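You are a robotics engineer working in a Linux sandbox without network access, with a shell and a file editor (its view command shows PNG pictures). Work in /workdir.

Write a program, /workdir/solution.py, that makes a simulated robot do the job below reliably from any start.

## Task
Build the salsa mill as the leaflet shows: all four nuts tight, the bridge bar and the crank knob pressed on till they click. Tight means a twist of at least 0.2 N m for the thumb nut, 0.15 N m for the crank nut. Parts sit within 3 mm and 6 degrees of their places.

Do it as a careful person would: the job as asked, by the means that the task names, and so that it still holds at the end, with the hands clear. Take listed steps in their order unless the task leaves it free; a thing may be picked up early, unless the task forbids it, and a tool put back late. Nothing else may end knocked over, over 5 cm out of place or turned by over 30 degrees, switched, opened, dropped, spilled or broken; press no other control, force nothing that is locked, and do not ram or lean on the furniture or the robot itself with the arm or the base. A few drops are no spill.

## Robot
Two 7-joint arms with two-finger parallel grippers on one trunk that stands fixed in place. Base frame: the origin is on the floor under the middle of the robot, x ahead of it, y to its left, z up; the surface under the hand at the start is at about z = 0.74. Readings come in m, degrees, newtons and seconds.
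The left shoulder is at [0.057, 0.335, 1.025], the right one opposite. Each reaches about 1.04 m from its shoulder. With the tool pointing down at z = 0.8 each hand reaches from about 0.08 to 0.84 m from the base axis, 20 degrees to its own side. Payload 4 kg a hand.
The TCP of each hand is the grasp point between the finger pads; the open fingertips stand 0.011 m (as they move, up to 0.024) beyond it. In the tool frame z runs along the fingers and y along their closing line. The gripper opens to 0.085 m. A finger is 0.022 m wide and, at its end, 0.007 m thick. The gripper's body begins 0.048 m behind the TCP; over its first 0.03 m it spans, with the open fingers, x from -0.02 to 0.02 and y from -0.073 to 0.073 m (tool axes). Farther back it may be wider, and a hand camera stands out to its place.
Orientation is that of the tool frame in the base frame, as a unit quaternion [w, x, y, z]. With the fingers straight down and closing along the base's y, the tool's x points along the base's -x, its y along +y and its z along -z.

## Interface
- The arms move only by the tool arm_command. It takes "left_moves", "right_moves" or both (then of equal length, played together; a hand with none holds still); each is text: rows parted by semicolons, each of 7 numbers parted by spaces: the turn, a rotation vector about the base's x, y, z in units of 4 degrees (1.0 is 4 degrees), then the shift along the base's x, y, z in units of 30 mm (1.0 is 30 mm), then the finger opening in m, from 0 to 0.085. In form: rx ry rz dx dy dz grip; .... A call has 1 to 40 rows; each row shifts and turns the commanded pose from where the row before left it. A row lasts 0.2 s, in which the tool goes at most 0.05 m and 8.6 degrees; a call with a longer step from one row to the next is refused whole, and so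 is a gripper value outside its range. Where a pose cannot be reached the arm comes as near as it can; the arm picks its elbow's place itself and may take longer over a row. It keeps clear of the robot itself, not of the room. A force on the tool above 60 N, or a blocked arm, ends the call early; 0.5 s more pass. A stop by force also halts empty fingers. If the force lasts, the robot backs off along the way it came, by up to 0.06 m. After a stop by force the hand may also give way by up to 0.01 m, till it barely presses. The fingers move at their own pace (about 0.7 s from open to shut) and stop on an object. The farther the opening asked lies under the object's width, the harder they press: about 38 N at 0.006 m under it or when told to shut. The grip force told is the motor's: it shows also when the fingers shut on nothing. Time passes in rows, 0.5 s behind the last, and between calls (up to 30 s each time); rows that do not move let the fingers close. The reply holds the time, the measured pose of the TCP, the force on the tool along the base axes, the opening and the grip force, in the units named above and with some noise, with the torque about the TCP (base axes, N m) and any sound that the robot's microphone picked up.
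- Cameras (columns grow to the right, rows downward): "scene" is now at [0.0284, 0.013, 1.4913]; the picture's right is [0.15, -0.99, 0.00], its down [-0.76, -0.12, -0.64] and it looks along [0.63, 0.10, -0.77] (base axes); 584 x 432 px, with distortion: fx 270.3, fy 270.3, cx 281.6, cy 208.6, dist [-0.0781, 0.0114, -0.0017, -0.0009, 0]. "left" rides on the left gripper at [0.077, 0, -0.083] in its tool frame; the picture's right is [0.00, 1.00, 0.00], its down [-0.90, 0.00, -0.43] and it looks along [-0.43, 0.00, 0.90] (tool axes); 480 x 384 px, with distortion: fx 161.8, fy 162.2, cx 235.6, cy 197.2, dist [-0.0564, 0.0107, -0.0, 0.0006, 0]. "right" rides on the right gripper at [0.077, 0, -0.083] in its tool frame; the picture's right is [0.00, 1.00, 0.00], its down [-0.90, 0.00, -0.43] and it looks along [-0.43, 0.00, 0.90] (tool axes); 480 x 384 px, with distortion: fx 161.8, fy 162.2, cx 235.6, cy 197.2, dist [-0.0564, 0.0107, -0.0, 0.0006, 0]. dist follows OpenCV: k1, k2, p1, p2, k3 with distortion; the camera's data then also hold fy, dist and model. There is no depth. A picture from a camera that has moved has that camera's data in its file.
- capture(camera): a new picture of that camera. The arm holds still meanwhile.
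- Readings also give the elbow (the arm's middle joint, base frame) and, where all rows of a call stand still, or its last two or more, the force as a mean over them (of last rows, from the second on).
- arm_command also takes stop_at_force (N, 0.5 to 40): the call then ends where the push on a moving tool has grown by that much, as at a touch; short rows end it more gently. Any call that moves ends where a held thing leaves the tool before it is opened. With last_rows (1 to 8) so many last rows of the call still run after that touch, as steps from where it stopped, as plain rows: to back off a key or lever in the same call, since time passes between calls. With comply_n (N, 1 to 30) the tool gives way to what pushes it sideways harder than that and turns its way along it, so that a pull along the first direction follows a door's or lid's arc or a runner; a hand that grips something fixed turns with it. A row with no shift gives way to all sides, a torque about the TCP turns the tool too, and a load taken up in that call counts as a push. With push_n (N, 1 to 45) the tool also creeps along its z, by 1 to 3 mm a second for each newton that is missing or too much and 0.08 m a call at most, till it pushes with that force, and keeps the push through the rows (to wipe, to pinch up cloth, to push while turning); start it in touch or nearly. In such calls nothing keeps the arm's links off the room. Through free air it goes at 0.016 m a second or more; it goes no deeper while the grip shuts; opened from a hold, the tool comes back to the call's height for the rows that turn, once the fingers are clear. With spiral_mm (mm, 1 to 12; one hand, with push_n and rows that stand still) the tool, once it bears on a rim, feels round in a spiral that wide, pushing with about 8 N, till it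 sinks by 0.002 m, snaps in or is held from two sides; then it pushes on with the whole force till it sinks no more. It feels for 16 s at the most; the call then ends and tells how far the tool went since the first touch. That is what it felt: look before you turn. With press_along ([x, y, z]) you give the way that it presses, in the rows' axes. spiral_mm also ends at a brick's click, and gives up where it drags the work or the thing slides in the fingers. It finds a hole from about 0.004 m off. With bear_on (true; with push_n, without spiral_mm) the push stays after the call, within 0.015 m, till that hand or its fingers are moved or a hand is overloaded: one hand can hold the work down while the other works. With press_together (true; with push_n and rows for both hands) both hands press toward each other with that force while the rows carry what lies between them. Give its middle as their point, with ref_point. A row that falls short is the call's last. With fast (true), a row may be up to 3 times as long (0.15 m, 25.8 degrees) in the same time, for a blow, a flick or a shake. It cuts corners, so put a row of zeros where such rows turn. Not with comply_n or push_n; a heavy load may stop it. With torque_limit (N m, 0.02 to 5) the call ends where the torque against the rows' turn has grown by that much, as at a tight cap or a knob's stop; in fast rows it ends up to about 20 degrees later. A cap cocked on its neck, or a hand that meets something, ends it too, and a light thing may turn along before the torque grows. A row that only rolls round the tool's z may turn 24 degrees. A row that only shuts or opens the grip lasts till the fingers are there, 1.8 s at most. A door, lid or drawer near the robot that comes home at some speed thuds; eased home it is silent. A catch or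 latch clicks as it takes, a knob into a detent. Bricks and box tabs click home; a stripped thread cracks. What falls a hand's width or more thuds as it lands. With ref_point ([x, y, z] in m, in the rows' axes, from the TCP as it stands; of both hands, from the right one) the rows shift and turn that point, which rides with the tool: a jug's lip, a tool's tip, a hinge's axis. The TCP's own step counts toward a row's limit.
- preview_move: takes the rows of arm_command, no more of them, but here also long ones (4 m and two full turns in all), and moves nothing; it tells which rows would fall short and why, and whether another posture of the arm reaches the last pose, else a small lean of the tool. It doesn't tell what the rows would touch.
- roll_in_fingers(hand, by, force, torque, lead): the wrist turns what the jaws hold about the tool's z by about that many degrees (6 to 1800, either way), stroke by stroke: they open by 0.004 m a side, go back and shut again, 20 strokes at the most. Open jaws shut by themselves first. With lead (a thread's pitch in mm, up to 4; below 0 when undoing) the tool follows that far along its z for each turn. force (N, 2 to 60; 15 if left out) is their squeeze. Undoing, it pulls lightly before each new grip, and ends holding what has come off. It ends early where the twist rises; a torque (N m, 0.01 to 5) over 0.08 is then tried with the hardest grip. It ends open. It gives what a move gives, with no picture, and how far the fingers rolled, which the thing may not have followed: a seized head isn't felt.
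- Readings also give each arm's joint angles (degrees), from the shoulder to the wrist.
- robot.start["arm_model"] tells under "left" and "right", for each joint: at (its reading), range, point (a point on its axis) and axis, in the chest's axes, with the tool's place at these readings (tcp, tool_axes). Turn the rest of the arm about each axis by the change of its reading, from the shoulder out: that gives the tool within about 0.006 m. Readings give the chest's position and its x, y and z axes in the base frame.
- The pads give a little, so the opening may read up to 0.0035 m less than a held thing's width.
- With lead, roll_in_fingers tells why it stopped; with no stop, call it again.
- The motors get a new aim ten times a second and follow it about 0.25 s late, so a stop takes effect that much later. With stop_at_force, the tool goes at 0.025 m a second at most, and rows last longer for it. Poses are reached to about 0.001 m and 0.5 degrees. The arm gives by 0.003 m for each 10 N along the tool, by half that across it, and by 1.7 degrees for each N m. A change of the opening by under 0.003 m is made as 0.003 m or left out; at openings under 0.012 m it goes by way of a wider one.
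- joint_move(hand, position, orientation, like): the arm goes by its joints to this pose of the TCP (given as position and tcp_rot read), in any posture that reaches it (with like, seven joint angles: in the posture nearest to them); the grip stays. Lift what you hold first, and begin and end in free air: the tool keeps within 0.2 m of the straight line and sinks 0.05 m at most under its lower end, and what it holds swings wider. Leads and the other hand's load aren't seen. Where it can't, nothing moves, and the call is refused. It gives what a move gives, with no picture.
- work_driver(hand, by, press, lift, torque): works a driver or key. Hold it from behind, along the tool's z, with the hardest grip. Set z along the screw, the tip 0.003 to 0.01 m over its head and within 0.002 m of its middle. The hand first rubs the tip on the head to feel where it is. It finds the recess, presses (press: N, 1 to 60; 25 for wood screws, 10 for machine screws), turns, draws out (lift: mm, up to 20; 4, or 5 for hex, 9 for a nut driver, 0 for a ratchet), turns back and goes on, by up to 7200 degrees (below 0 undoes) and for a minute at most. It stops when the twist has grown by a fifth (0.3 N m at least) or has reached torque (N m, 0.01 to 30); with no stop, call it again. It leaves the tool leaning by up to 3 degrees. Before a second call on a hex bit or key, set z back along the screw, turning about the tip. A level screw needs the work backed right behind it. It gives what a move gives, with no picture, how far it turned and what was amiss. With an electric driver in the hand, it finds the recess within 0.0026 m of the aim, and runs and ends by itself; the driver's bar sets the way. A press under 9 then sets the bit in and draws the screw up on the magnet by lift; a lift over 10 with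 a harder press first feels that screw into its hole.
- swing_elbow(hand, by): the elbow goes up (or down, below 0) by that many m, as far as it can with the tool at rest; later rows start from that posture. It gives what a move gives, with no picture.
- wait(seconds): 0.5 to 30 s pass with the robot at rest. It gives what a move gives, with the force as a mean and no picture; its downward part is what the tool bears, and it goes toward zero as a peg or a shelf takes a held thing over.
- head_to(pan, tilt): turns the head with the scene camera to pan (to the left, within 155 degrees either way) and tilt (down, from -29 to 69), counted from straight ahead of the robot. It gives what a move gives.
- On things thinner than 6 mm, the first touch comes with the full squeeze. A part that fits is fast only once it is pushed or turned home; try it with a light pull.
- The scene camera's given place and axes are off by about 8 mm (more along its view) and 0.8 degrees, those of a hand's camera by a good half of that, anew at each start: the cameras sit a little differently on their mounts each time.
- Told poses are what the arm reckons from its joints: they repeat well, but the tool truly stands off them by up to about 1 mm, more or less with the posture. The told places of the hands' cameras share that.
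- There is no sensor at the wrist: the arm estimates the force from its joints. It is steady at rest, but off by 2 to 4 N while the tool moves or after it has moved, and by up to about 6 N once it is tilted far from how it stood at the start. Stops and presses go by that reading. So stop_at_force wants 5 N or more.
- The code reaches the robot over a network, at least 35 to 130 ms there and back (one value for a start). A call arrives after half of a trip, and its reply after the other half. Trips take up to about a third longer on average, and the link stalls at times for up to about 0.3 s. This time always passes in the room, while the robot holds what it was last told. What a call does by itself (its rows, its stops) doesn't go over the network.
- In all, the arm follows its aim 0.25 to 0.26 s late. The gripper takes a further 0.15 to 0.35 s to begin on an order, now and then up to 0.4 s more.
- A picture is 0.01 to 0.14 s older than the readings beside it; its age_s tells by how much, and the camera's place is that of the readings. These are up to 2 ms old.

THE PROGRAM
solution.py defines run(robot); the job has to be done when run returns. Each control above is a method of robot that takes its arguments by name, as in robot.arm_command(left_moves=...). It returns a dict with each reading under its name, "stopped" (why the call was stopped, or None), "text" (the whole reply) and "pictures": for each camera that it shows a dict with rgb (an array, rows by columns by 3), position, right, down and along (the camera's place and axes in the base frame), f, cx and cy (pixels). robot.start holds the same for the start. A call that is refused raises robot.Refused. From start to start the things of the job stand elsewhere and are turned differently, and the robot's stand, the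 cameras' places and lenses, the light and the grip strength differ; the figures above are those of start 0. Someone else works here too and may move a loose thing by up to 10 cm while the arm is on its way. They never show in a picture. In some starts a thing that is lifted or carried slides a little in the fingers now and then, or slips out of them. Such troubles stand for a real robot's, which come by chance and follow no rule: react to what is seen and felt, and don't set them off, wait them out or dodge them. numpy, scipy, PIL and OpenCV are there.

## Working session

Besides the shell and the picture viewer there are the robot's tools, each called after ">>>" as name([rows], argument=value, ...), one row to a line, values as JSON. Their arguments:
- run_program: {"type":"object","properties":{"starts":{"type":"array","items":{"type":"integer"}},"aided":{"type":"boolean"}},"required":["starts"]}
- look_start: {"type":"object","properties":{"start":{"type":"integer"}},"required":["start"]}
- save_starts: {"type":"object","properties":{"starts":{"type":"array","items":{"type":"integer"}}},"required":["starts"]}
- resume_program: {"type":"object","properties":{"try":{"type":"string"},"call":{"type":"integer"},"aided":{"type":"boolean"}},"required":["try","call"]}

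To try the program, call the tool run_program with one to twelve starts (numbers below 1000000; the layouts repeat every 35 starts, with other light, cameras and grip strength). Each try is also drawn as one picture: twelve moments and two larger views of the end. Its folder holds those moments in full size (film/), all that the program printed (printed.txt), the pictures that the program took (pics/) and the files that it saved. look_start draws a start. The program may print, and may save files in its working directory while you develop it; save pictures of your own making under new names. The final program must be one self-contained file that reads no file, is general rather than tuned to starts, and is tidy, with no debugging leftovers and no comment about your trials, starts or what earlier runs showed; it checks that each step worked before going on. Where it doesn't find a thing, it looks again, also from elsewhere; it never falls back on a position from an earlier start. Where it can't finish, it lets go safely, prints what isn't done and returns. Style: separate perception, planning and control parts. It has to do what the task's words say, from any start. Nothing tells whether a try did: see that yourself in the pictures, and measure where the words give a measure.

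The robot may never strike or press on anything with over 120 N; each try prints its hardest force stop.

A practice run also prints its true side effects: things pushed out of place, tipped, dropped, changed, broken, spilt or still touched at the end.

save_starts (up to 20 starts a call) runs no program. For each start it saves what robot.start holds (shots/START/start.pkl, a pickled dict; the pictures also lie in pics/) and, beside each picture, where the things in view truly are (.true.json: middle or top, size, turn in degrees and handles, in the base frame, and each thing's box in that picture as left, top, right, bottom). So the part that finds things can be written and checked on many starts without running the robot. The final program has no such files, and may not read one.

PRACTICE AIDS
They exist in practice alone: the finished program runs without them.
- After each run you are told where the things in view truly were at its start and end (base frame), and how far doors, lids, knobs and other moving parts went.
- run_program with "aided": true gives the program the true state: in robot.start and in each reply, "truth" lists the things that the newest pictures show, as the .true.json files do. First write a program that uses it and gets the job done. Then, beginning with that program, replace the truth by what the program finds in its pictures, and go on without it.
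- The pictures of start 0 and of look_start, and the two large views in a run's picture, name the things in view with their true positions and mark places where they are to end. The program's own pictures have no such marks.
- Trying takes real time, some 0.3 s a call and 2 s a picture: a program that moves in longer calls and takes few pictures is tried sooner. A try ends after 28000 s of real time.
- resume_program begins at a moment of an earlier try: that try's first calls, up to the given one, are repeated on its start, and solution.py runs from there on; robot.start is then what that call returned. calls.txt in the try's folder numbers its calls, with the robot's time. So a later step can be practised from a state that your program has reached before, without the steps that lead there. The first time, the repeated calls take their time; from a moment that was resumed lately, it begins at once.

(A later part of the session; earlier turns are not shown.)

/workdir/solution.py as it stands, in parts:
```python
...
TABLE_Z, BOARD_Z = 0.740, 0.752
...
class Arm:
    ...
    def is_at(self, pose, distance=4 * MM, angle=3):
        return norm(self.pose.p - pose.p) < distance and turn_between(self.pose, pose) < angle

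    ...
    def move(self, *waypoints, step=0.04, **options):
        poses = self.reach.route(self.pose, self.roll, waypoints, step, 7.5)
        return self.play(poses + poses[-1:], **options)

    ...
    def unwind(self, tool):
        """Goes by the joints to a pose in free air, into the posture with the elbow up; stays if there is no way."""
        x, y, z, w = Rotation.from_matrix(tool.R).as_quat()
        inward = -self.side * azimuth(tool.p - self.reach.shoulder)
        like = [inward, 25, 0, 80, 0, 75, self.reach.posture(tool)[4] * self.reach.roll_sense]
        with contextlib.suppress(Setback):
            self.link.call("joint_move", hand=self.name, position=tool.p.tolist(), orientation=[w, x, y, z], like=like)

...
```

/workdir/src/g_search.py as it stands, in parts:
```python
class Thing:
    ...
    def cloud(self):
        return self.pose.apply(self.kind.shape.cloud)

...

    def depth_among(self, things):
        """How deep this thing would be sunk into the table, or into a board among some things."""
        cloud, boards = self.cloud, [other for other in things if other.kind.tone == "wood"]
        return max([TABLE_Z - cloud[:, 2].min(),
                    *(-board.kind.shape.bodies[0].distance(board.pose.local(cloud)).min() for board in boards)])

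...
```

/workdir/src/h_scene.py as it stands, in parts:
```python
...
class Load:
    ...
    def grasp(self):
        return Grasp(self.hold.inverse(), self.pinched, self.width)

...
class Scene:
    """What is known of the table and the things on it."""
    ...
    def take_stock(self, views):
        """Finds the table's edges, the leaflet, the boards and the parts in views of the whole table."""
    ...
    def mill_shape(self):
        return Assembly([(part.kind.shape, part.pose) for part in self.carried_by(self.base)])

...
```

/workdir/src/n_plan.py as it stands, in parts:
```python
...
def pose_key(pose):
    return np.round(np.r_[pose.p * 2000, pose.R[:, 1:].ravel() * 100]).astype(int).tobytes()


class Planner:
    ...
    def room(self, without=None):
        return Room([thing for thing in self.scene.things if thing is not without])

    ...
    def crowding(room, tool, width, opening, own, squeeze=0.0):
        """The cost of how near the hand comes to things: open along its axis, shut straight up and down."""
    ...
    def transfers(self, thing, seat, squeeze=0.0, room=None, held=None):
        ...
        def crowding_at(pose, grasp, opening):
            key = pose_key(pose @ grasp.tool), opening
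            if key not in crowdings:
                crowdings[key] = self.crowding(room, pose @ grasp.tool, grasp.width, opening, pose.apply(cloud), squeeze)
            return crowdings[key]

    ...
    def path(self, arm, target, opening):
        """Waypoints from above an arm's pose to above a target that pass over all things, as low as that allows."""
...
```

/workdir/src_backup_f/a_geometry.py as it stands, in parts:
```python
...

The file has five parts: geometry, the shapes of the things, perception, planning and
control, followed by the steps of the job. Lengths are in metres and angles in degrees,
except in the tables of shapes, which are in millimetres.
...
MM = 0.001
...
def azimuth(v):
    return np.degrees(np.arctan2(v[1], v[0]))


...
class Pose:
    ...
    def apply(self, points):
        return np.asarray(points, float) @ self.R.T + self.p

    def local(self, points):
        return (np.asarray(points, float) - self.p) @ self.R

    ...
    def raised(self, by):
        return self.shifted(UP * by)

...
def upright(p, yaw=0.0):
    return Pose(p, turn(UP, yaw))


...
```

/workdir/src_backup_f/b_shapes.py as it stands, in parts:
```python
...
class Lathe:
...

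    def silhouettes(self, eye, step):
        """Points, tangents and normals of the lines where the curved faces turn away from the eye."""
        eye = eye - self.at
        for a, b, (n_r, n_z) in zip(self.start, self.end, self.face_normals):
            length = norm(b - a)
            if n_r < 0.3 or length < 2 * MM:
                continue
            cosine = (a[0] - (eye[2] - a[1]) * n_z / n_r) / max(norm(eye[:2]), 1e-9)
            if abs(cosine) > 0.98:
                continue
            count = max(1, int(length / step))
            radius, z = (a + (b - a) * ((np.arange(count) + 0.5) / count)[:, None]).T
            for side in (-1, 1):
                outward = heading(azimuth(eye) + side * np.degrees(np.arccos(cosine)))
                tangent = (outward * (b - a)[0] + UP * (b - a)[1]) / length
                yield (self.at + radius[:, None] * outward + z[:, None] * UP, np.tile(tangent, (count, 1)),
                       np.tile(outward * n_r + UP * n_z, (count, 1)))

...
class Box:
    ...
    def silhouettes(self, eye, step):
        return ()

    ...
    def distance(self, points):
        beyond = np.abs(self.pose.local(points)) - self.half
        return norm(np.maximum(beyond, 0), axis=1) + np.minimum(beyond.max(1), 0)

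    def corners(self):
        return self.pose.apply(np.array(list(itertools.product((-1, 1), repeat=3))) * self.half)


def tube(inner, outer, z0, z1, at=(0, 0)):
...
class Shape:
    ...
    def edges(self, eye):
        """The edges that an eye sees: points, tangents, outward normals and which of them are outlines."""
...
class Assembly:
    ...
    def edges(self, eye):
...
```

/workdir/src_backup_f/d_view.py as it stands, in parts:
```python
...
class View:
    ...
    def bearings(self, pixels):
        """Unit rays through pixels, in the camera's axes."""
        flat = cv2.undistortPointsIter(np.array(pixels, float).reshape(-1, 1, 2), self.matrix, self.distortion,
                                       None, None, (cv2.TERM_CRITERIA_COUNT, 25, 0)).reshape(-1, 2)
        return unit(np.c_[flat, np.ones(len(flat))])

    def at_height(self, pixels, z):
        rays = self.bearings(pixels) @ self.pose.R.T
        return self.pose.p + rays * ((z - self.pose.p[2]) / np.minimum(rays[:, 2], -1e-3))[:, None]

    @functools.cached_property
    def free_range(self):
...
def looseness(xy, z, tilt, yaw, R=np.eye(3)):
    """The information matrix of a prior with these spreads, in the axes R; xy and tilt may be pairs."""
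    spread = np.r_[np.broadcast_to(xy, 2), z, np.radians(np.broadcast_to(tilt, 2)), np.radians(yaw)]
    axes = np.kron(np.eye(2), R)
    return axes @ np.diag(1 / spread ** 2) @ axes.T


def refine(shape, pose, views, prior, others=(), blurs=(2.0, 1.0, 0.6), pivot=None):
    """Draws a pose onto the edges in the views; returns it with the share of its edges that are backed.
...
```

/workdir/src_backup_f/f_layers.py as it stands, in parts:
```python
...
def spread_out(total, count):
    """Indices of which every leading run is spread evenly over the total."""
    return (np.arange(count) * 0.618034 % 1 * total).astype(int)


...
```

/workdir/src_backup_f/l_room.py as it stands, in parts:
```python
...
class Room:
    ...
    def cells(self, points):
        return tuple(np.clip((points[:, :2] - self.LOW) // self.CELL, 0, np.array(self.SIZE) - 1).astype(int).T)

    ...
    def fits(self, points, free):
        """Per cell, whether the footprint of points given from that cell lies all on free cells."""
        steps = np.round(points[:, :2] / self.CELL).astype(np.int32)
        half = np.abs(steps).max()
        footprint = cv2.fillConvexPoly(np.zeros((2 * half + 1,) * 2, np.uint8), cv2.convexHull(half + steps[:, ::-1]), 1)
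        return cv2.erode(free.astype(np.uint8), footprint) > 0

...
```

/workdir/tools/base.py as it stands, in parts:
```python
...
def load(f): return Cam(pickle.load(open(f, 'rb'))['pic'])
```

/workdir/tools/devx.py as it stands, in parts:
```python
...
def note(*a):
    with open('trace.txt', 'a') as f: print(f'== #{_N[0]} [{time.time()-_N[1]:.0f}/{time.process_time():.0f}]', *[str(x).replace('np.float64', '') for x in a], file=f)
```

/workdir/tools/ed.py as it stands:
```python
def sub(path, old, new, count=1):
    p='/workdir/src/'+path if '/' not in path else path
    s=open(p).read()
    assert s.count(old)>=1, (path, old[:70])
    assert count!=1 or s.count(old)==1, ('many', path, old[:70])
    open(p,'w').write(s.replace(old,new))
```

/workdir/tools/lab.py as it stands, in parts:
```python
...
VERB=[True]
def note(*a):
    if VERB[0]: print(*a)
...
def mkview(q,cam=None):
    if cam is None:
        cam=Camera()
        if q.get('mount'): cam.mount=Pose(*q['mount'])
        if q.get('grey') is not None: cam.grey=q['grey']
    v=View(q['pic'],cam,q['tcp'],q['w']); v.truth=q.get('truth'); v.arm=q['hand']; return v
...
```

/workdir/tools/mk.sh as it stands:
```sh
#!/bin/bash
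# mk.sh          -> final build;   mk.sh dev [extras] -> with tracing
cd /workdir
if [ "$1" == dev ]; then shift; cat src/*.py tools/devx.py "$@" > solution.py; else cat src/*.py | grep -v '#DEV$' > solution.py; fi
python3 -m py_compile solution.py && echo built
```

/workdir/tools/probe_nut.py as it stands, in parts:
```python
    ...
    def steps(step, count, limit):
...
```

```bash
cd /workdir; cat src/e_calibrate.py src/f_layers.py; awk 'length>120 && !/#DEV$/{print FILENAME":"FNR": "$0}' src/*.py
```

```text
def texture_features(view):
    """Bearings and descriptors of the textured spots in the part of a picture that the fingers leave free."""
    grey = cv2.resize(cv2.cvtColor(view.rgb, cv2.COLOR_RGB2GRAY), None, fx=2, fy=2, interpolation=cv2.INTER_CUBIC)
    free = np.zeros(grey.shape, np.uint8)
    free[:int(len(grey) * 0.6)] = 255
    finder = cv2.SIFT_create(1200, contrastThreshold=0.02, enable_precise_upscale=True)
    spots, descriptors = finder.detectAndCompute(grey, free)
    if len(spots) < 2:
        return np.zeros((0, 3)), np.zeros((0, 128), np.float32)
    pixels = (np.array([spot.pt for spot in spots]) + 0.5) / 2 - 0.5
    return view.bearings(pixels), np.sqrt(descriptors / descriptors.sum(1, keepdims=True)).astype(np.float32)


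def calibrate_mount(views):
    """Where a hand camera sits on its tool, roughly, from spots matched between views."""
    features = [texture_features(view) for view in views]
    matches = [(i, j, *features[i][0][best.queryIdx], *features[j][0][best.trainIdx])
               for i, j in itertools.combinations(range(len(views)), 2)
               if len(features[i][0]) and len(features[j][0]) and norm(views[i].pose.p - views[j].pose.p) > 0.03
               for best, second in cv2.BFMatcher().knnMatch(features[i][1], features[j][1], k=2)
               if best.distance < 0.75 * second.distance]
    if len(matches) < 30:
        return NOMINAL_MOUNT
    matches = np.array(matches)
    first, second = matches[:, :2].astype(int).T
    nominal = [view.tool @ NOMINAL_MOUNT for view in views]
    places, axes = np.array([pose.p for pose in nominal]), np.array([pose.R for pose in nominal])
    spread = np.array([4 * MM, 4 * MM, 7 * MM, 0.01, 0.01, 0.01])

    def crossing(error):
        """Per match: by how many pixels its two rays miss each other, and at what range."""
        eyes, turns = places + axes @ (error * spread)[:3], axes @ spin((error * spread)[3:])
        a = np.einsum("nij,nj->ni", turns[first], matches[:, 2:5])
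        b = np.einsum("nij,nj->ni", turns[second], matches[:, 5:8])
        baseline = eyes[second] - eyes[first]
        plane_a, plane_b, both = np.cross(baseline, b), np.cross(a, baseline), np.cross(a, b)
        miss = (a * plane_a).sum(1) / np.sqrt((plane_a ** 2 + plane_b ** 2).sum(1)) * views[0].matrix[0, 0]
        return miss, (plane_a * both).sum(1) / np.maximum((both ** 2).sum(1), 1e-12)

    error = np.zeros(6)
    miss, reach = crossing(error)
    usable = (np.abs(miss) < 12) & (reach > 0.05) & (reach < 0.6)
    for scale in (3, 1, 0.4, 0.25):
        error = least_squares(lambda e: np.r_[crossing(e)[0][usable], 0.1 * e], error, loss="cauchy", f_scale=scale).x
    return NOMINAL_MOUNT @ Pose((error * spread)[:3], spin((error * spread)[3:]))


def table_grey(views):
    """The tone of the table, which makes up most of the darker spots in pictures taken from above."""
    tones = np.vstack([(view.tones(view.rgb[20:230:3, 20:-20:3]) + view.camera.grey).reshape(-1, 3) for view in views])
    darkest, darker = np.percentile(tones[:, 0], [5, 40])
    return np.median(tones[(tones[:, 0] >= darkest) & (tones[:, 0] <= darker)], axis=0)


# ======================================================================================
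# Perception: finding things
# ======================================================================================

def tone_belief(tones, name, backdrop):
    """How surely tones are of this name rather than of their backdrop: 0 to 1."""
    own, other = (np.exp(-0.5 * (((tones - TONES[key][0]) / TONES[key][1]) ** 2).sum(-1)) for key in (name, backdrop))
    return own / (own + other + 0.02)


@functools.cache
def top_view(kind, up):
    """What shows from above of a thing that rests with this direction up, counted from the level it rests on.

    Returns its pose, points on its level edges with their directions, and points on its faces, innermost first.
    """
    R = shortest_turn(np.array(up), UP)
    shape = kind.shape
    pose = Pose([*-(R @ shape.middle)[:2], -(shape.cloud @ R[2]).min()], R)
    eye = pose.local(UP * 3 + X_AXIS * MM)
    points, tangents, _, outline = shape.edges(eye)
    points, tangents = pose.apply(points), tangents @ R.T
    faces = np.vstack([body.surface(shape.step) for body in shape.bodies])
    faces = pose.apply(faces[shape.first_hit(eye, faces - eye) > 1 - 0.3 * MM / 3])
    faces = faces[faces[:, 2] < 0.11]
    depth = cKDTree(points[:, :2]).query(faces[:, :2])[0]
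    order = np.argsort(-np.minimum(depth, 12 * MM) + 0.01 * faces[:, 2])[:max(len(faces) // 2, 1)]
    level = np.flatnonzero((np.abs(tangents[:, 2]) < 0.7) & (points[:, 2] < 0.11))
    level = level[spread_out(len(level), 96)]
    return pose, points[level], np.arctan2(tangents[level, 1], tangents[level, 0]), faces[order[spread_out(len(order), 16)]]


def spread_out(total, count):
    """Indices of which every leading run is spread evenly over the total."""
    return (np.arange(count) * 0.618034 % 1 * total).astype(int)


class Layers:
    """Views projected onto level planes and merged, so that whatever lies in a plane shows sharply in it.

    Each cell holds a tone and the doubled direction of the edge through it, both as small integers.
    """

    CELL = np.array([2, 2, 4]) * MM
    COARSE = 4
    TONE_SCALE, EDGE_SCALE = 60, 120

    def __init__(self, views, low, high):
        self.low = np.array(low, float)
        self.size = np.ceil((np.array(high) - self.low) / self.CELL / [self.COARSE, self.COARSE, 1]).astype(int)
        self.size *= [self.COARSE, self.COARSE, 1]
        self.strides = np.array([self.size[1], 1, self.size[0] * self.size[1]])
        self.ticks = [self.low[i] + np.arange(self.size[i]) * self.CELL[i] for i in (0, 1)]
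        sources = [(view, view.tones(cv2.GaussianBlur(view.rgb.astype(np.float32), (0, 0), 0.6))) for view in views]
        self.cells = np.concatenate([self.merge(sources, self.low[2] + level * self.CELL[2]).reshape(-1, 5)
                                     for level in range(self.size[2])])
        wooden = tone_belief(self.level(BOARD_Z)[..., :3] / self.TONE_SCALE, "wood", "table") > 0.5
        self.wood = (cv2.blur(wooden.astype(np.float32), (25, 25)) > 0.4).astype(np.uint8)
        self.believed = None, None

    def merge(self, sources, z):
        coarse = self.COARSE
        ticks = [fine.reshape(-1, coarse).mean(1) for fine in self.ticks]
        grid = np.stack(np.meshgrid(*ticks, [z], indexing="ij"), axis=-1)[:, :, 0]
        total, weights = np.zeros((*self.size[:2], 5), np.float32), np.full((*self.size[:2], 1), 1e-3, np.float32)
        for view, tones in sources:
            eye = view.pose.p
            rows, columns = (np.flatnonzero(np.abs(ticks[i] - eye[i]) < 1.3 * (eye[2] - z)) for i in (0, 1))
            if len(rows) < 3 or len(columns) < 3:
                continue
            points = grid[rows[0]:rows[-1] + 1, columns[0]:columns[-1] + 1]
            shown = view.shows(points.reshape(-1, 3)).reshape(points.shape[:2]).astype(np.uint8)
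            weight = cv2.erode(shown, np.ones((3, 3))) * (0.3 / norm(points - eye, axis=2)) ** 5
            maps = np.dstack([view.project(points).reshape(*points.shape[:2], 2), weight]).astype(np.float32)
            maps = cv2.resize(maps, None, fx=coarse, fy=coarse)
            flat = cv2.remap(tones, np.ascontiguousarray(maps[..., :2]), None, cv2.INTER_LINEAR)
            by_x, by_y = cv2.Sobel(flat, -1, 0, 1, scale=1 / 8), cv2.Sobel(flat, -1, 1, 0, scale=1 / 8)
            xx, yy, xy = (cv2.transform(a * b, np.array([[1, 0.5, 0.5]])) for a, b in ((by_x, by_x), (by_y, by_y),
                                                                                      (by_x, by_y)))
            power = xx + yy + 0.07 ** 2
            window = np.s_[rows[0] * coarse:(rows[-1] + 1) * coarse, columns[0] * coarse:(columns[-1] + 1) * coarse]
            total[window] += np.dstack([flat, (xx - yy) / power, 2 * xy / power]) * maps[..., 2:]
            weights[window] += maps[..., 2:]
        return np.clip(total / weights * np.float32([self.TONE_SCALE] * 3 + [self.EDGE_SCALE] * 2), -127, 127).astype(np.int8)

    def index(self, offsets):
        return np.round(offsets / self.CELL).astype(int) @ self.strides

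    def position(self, index):
        level, rest = np.divmod(index, self.strides[2])
        return self.low + np.stack([*np.divmod(rest, self.strides[0]), level], axis=-1) * self.CELL

    def level(self, z):
        first = self.index(UP * (z - self.low[2]))
        return self.cells[first:first + self.strides[2]].reshape(*self.size[:2], 5)

    def belief(self, tone):
        """Per cell, how surely it has this tone: 0 to 255."""
        if tone != self.believed[0]:
            steps = (np.arange(64, dtype=np.uint8) * 4 + 2).view(np.int8) / self.TONE_SCALE
            tones = np.stack(np.meshgrid(steps, steps, steps, indexing="ij"), axis=-1)
            table = np.uint8([tone_belief(tones, tone, backdrop) * 255 for backdrop in ("table", "wood")])
            on_wood = np.tile(self.wood.ravel(), self.size[2])
            self.believed = tone, table[(on_wood, *(self.cells[:, :3].view(np.uint8).T >> 2))]
        return self.believed[1]

    def table_bounds(self):
        """The table's front edge and its right and left ends, from the long straight edges at its level."""
        running = self.level(TABLE_Z)[..., 3] / self.EDGE_SCALE
        x, y = self.ticks
        rows = np.percentile(ndimage.maximum_filter1d(running, 7, axis=0)[:, np.abs(y) < 0.45], 25, axis=1)
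        front = x[np.argmax(rows * (x < 0.55))] if rows[x < 0.55].max() > 0.3 else x[0]
        columns = np.percentile(ndimage.maximum_filter1d(-running, 7, axis=1)[(x > front) & (x < 0.9)], 25, axis=0)
        ends = np.r_[y[0], y[(columns > 0.4) & (np.abs(y) > 0.4)], y[-1]]
        return front, ends[ends < 0].max(), ends[ends > 0].min()

    def matches(self, kind, up, yaws, highest, free):
        """Scores and poses for a thing that rests with this direction up, no higher than given, at free cells."""
        pose, points, directions, faces = top_view(kind, tuple(up))
        belief = self.belief(kind.tone)
        first = self.index(faces[0] * UP)
        levels = int((highest - self.low[2]) / self.CELL[2]) + 1
        window = np.s_[first:first + levels * self.strides[2]]
        anchors = first + np.flatnonzero((belief[window] > 100) & free[window])
        if not len(anchors):
            return []
        found, wanted = [], max(30, 900 // len(yaws))
        for yaw in yaws:
            R = turn(UP, yaw)
            to_anchor = np.round(R @ faces[0] / self.CELL) * self.CELL
            feet = anchors - self.index(to_anchor)
            to_faces, to_edges = self.index(faces @ R.T), self.index(points @ R.T)
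            doubled = 2 * (directions + np.radians(yaw))
            tone, edge = np.zeros((2, len(feet)), np.float32)
            for stage in range(4):
                some_faces, some = np.s_[(0, 2, 4, 8)[stage]:2 << stage], np.s_[(0, 8, 24, 48)[stage]:(8, 24, 48, 96)[stage]]
                tone += belief.take(feet[:, None] + to_faces[some_faces], mode="clip").sum(1) / 255
                cells = self.cells.take(feet[:, None] + to_edges[some], axis=0, mode="clip")
                edge -= (cells[..., 3] @ np.cos(doubled[some]) + cells[..., 4] @ np.sin(doubled[some])) / self.EDGE_SCALE
                score = edge / some.stop * (0.3 + 0.7 * tone / some_faces.stop)
                keep = max(len(feet) // 6, 2 * wanted)
                if len(feet) > keep:
                    best = np.argpartition(-score, keep)[:keep]
                    feet, tone, edge, score = feet[best], tone[best], edge[best], score[best]
            places = self.position(feet + self.index(to_anchor)) - to_anchor
            found += [(score[i], tuple(places[i]), yaw) for i in np.argsort(-score)[:wanted]]
        best_by_place = {(*np.floor_divide(place, 0.008), yaw // 30): (score, place, yaw)
                         for score, place, yaw in sorted(found)}
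        return [(score, upright(place, yaw) @ pose)
                for score, place, yaw in sorted(best_by_place.values(), reverse=True)[:150]]
src/f_layers.py:32:     return pose, points[level], np.arctan2(tangents[level, 1], tangents[level, 0]), faces[order[spread_out(len(order), 16)]]
src/f_layers.py:86:         return np.clip(total / weights * np.float32([self.TONE_SCALE] * 3 + [self.EDGE_SCALE] * 2), -127, 127).astype(np.int8)
src/f_layers.py:138:                 some_faces, some = np.s_[(0, 2, 4, 8)[stage]:2 << stage], np.s_[(0, 8, 24, 48)[stage]:(8, 24, 48, 96)[stage]]
src/f_layers.py:141:                 edge -= (cells[..., 3] @ np.cos(doubled[some]) + cells[..., 4] @ np.sin(doubled[some])) / self.EDGE_SCALE
src/g_search.py:114:         thing.pose, thing.score = refine(kind.shape, flat, views, looseness(2 * MM, 2 * MM, 0.05, 3), others, (0.8, 0.6))
src/h_scene.py:187:         pose, score = refine(self.mill_shape(), seed, views, looseness(3 * MM, 0.5 * MM, 0.001, 2), others, (3, 2, 1, 0.6))
src/l_room.py:16:         beyond = (np.abs(points @ self.axes - self.offsets) - self.halves).reshape(len(points), len(self.halves) // 3, 3)
src/l_room.py:69:             gaps += [2 * (board.kind.shape.bodies[0].distance(board.pose.local(low)).min() - MM) for board in self.boards]
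src/l_room.py:79:         footprint = cv2.fillConvexPoly(np.zeros((2 * half + 1,) * 2, np.uint8), cv2.convexHull(half + steps[:, ::-1]), 1)
src/n_plan.py:125:                 crowdings[key] = self.crowding(room, pose @ grasp.tool, grasp.width, opening, pose.apply(cloud), squeeze)
src/n_plan.py:180:             offsets += [upright([*room.places[cell], room.floor[cell]], yaw) @ resting for yaw in fits if fits[yaw][cell]]
src/n_plan.py:343:             ways = [np.c_[here + (sites - here) * share, np.full(len(sites), BOARD_Z)] for share in (0.25, 0.5, 0.75, 1)]
src/q_skills.py:61:         high = max(self.planner.room().tops[:160].max() + 0.07, arm.pose.p[2]) if not arm.is_at(target, 0.03, 15) else None
src/q_skills.py:333:         """Turns the nut at this pose of the hand till it stops twice over, and nips it up; tells whether it is tight."""
```

```bash
cd /workdir; python3 - <<'E'
import sys; sys.path.insert(0,'tools')
from ed import sub
sub('f_layers.py','''    return pose, points[level], np.arctan2(tangents[level, 1], tangents[level, 0]), faces[order[spread_out(len(order), 16)]]''',
'''    return pose, points[level], np.radians(azimuth(tangents[level].T)), faces[order[spread_out(len(order), 16)]]''')
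sub('f_layers.py','''    points, tangents, _, outline = shape.edges(eye)''','''    points, tangents, *_ = shape.edges(eye)''')
sub('f_layers.py','''        return np.clip(total / weights * np.float32([self.TONE_SCALE] * 3 + [self.EDGE_SCALE] * 2), -127, 127).astype(np.int8)''',
'''        scales = np.float32([self.TONE_SCALE] * 3 + [self.EDGE_SCALE] * 2)
        return np.clip(total / weights * scales, -127, 127).astype(np.int8)''')
sub('f_layers.py','''            for stage in range(4):
                some_faces, some = np.s_[(0, 2, 4, 8)[stage]:2 << stage], np.s_[(0, 8, 24, 48)[stage]:(8, 24, 48, 96)[stage]]
''','''            for some_faces, some in zip(np.s_[:2, 2:4, 4:8, 8:16], np.s_[:8, 8:24, 24:48, 48:96]):
''')
sub('f_layers.py','''                edge -= (cells[..., 3] @ np.cos(doubled[some]) + cells[..., 4] @ np.sin(doubled[some])) / self.EDGE_SCALE
''','''                cosine, sine = np.cos(doubled[some]), np.sin(doubled[some])
                edge -= (cells[..., 3] @ cosine + cells[..., 4] @ sine) / self.EDGE_SCALE
''')
sub('g_search.py','''        thing.pose, thing.score = refine(kind.shape, flat, views, looseness(2 * MM, 2 * MM, 0.05, 3), others, (0.8, 0.6))''',
'''        level = looseness(2 * MM, 2 * MM, 0.05, 3)
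        thing.pose, thing.score = refine(kind.shape, flat, views, level, others, (0.8, 0.6))''')
sub('h_scene.py','''        pose, score = refine(self.mill_shape(), seed, views, looseness(3 * MM, 0.5 * MM, 0.001, 2), others, (3, 2, 1, 0.6))''',
'''        prior = looseness(3 * MM, 0.5 * MM, 0.001, 2)
        pose, score = refine(self.mill_shape(), seed, views, prior, others, (3, 2, 1, 0.6))''')
sub('l_room.py','''        beyond = (np.abs(points @ self.axes - self.offsets) - self.halves).reshape(len(points), len(self.halves) // 3, 3)''',
'''        beyond = (np.abs(points @ self.axes - self.offsets) - self.halves).reshape(-1, len(self.halves) // 3, 3)''')
sub('l_room.py','''            gaps += [2 * (board.kind.shape.bodies[0].distance(board.pose.local(low)).min() - MM) for board in self.boards]''',
'''            gaps += [2 * (board.slab_distance(low).min() - MM) for board in self.boards]''')
sub('l_room.py','''        footprint = cv2.fillConvexPoly(np.zeros((2 * half + 1,) * 2, np.uint8), cv2.convexHull(half + steps[:, ::-1]), 1)''',
'''        hull = cv2.convexHull(half + steps[:, ::-1])
        footprint = cv2.fillConvexPoly(np.zeros((2 * half + 1,) * 2, np.uint8), hull, 1)''')
sub('g_search.py','''    def depth_among(self, things):''','''    def slab_distance(self, points):
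        """For a board: how far points are from its slab; below 0 inside it."""
        return self.kind.shape.bodies[0].distance(self.pose.local(points))

    def depth_among(self, things):''')
sub('g_search.py','''        return max([TABLE_Z - cloud[:, 2].min(),
                    *(-board.kind.shape.bodies[0].distance(board.pose.local(cloud)).min() for board in boards)])''',
'''        return max([TABLE_Z - cloud[:, 2].min(), *(-board.slab_distance(cloud).min() for board in boards)])''')
sub('n_plan.py','''            key = pose_key(pose @ grasp.tool), opening
            if key not in crowdings:
                crowdings[key] = self.crowding(room, pose @ grasp.tool, grasp.width, opening, pose.apply(cloud), squeeze)
''','''            tool = pose @ grasp.tool
            key = pose_key(tool), opening
            if key not in crowdings:
                crowdings[key] = self.crowding(room, tool, grasp.width, opening, pose.apply(cloud), squeeze)
''')
sub('n_plan.py','''            offsets += [upright([*room.places[cell], room.floor[cell]], yaw) @ resting for yaw in fits if fits[yaw][cell]]''',
'''            place = [*room.places[cell], room.floor[cell]]
            offsets += [upright(place, yaw) @ resting for yaw in fits if fits[yaw][cell]]''')
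sub('n_plan.py','''            ways = [np.c_[here + (sites - here) * share, np.full(len(sites), BOARD_Z)] for share in (0.25, 0.5, 0.75, 1)]
            gaps = np.min([board.kind.shape.bodies[0].distance(board.pose.local(way)) for way in ways], axis=0)''',
'''            ways = [np.c_[here + (sites - here) * part, np.full(len(sites), BOARD_Z)] for part in (0.25, 0.5, 0.75, 1)]
            gaps = np.min([board.slab_distance(way) for way in ways], axis=0)''')
sub('q_skills.py','''        high = max(self.planner.room().tops[:160].max() + 0.07, arm.pose.p[2]) if not arm.is_at(target, 0.03, 15) else None
        note("regain", arm.name, high)  #DEV
        if high:
            arm.move(arm.pose.raised(min(high, 1.08) - arm.pose.p[2]))
            arm.unwind(target.raised(max(min(high, 1.08) - target.p[2], 0)))''',
'''        note("regain", arm.name, arm.is_at(target, 0.03, 15))  #DEV
        if not arm.is_at(target, 0.03, 15):
            high = min(max(self.planner.room().tops[:160].max() + 0.07, arm.pose.p[2]), 1.08)
            arm.move(arm.pose.raised(high - arm.pose.p[2]))
            arm.unwind(target.raised(max(high - target.p[2], 0)))''')
sub('q_skills.py','''"""Turns the nut at this pose of the hand till it stops twice over, and nips it up; tells whether it is tight."""''',
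'''"""Turns the nut at this pose of the hand till it has stopped twice, and nips it up; tells if it is tight."""''')
sub('b_shapes.py','''
    def corners(self):
        return self.pose.apply(np.array(list(itertools.product((-1, 1), repeat=3))) * self.half)
''','')
sub('d_view.py','''    def at_height(self, pixels, z):
        rays = self.bearings(pixels) @ self.pose.R.T
        return self.pose.p + rays * ((z - self.pose.p[2]) / np.minimum(rays[:, 2], -1e-3))[:, None]

''','')
sub('b_shapes.py','''    def silhouettes(self, eye, step):
        return ()
''','''    def silhouettes(self, *_):
        return ()
''')
sub('a_geometry.py','''The file has five parts: geometry, the shapes of the things, perception, planning and
control, followed by the steps of the job.''','''The file has five parts: geometry, the shapes of the things, perception, planning and
control, followed by the steps of the job.''')
E
tools/mk.sh; awk 'length>120{print FILENAME": "FNR": "length}' solution.py; grep -n "note(\|DEV\|open(" solution.py
python3 - <<'E'
import numpy as np
print(np.zeros((0,57)).reshape(-1,19,3).shape)
E
cat > /tmp/t5.py <<'E'
import sys; sys.path.insert(0,'/workdir/tools')
from lab import *
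import time
run=sys.argv[1]
fs=sorted(glob.glob(f'runs/{run}/v/*.pkl'))
tr=open(f'runs/{run}/trace.txt').read().split('\n')
n=int([l for l in tr if 'find base' in l][0].split()[1][1:])
ns=[int(f[-8:-4]) for f in fs if int(f[-8:-4])<=n]
last={}
for f in fs[len(ns):]:
    q=pickle.load(open(f,'rb')); last.setdefault(q['hand'],q)
    if len(last)==2: break
C={h:mkview(q).camera for h,q in last.items()}
V=[]
for k in ns:
    q=pickle.load(open(f'runs/{run}/v/{k:04d}.pkl','rb')); V.append(mkview(q,C[q['hand']]))
S=Scene(); t=time.time(); VERB[0]=False; S.take_stock(V); print(time.time()-t)
print([(x.kind.name,round(x.score,2),round(x.depth_among(S.things)*1e3,1)) for x in S.things if x.kind.is_small], len(S.things))
E
(OMP_NUM_THREADS=1 python3 /tmp/t5.py 026_start52 & OMP_NUM_THREADS=1 python3 /tmp/t5.py 026_start116; wait) | sed 's/np.float64//g'
```

```text
built
(0, 19, 3)
33.861515522003174
[('knob', (0.76), (-0.3)), ('thumb nut', (0.74), (0.2)), ('thumb nut', (0.73), (0.4)), ('thumb nut', (0.61), (2.4)), ('crank nut', (0.73), (-0.0)), ('spring', (0.67), (-1.2))] 20
36.51810050010681
[('knob', (0.84), (-0.8)), ('thumb nut', (0.73), (0.9)), ('thumb nut', (0.63), (0.9)), ('thumb nut', (0.63), (0.3)), ('crank nut', (0.58), (-0.2)), ('spring', (0.77), (-0.3))] 20
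```

```bash
cd /workdir; cp -r src src_backup_g; tools/mk.sh dev
```

```text
built
```

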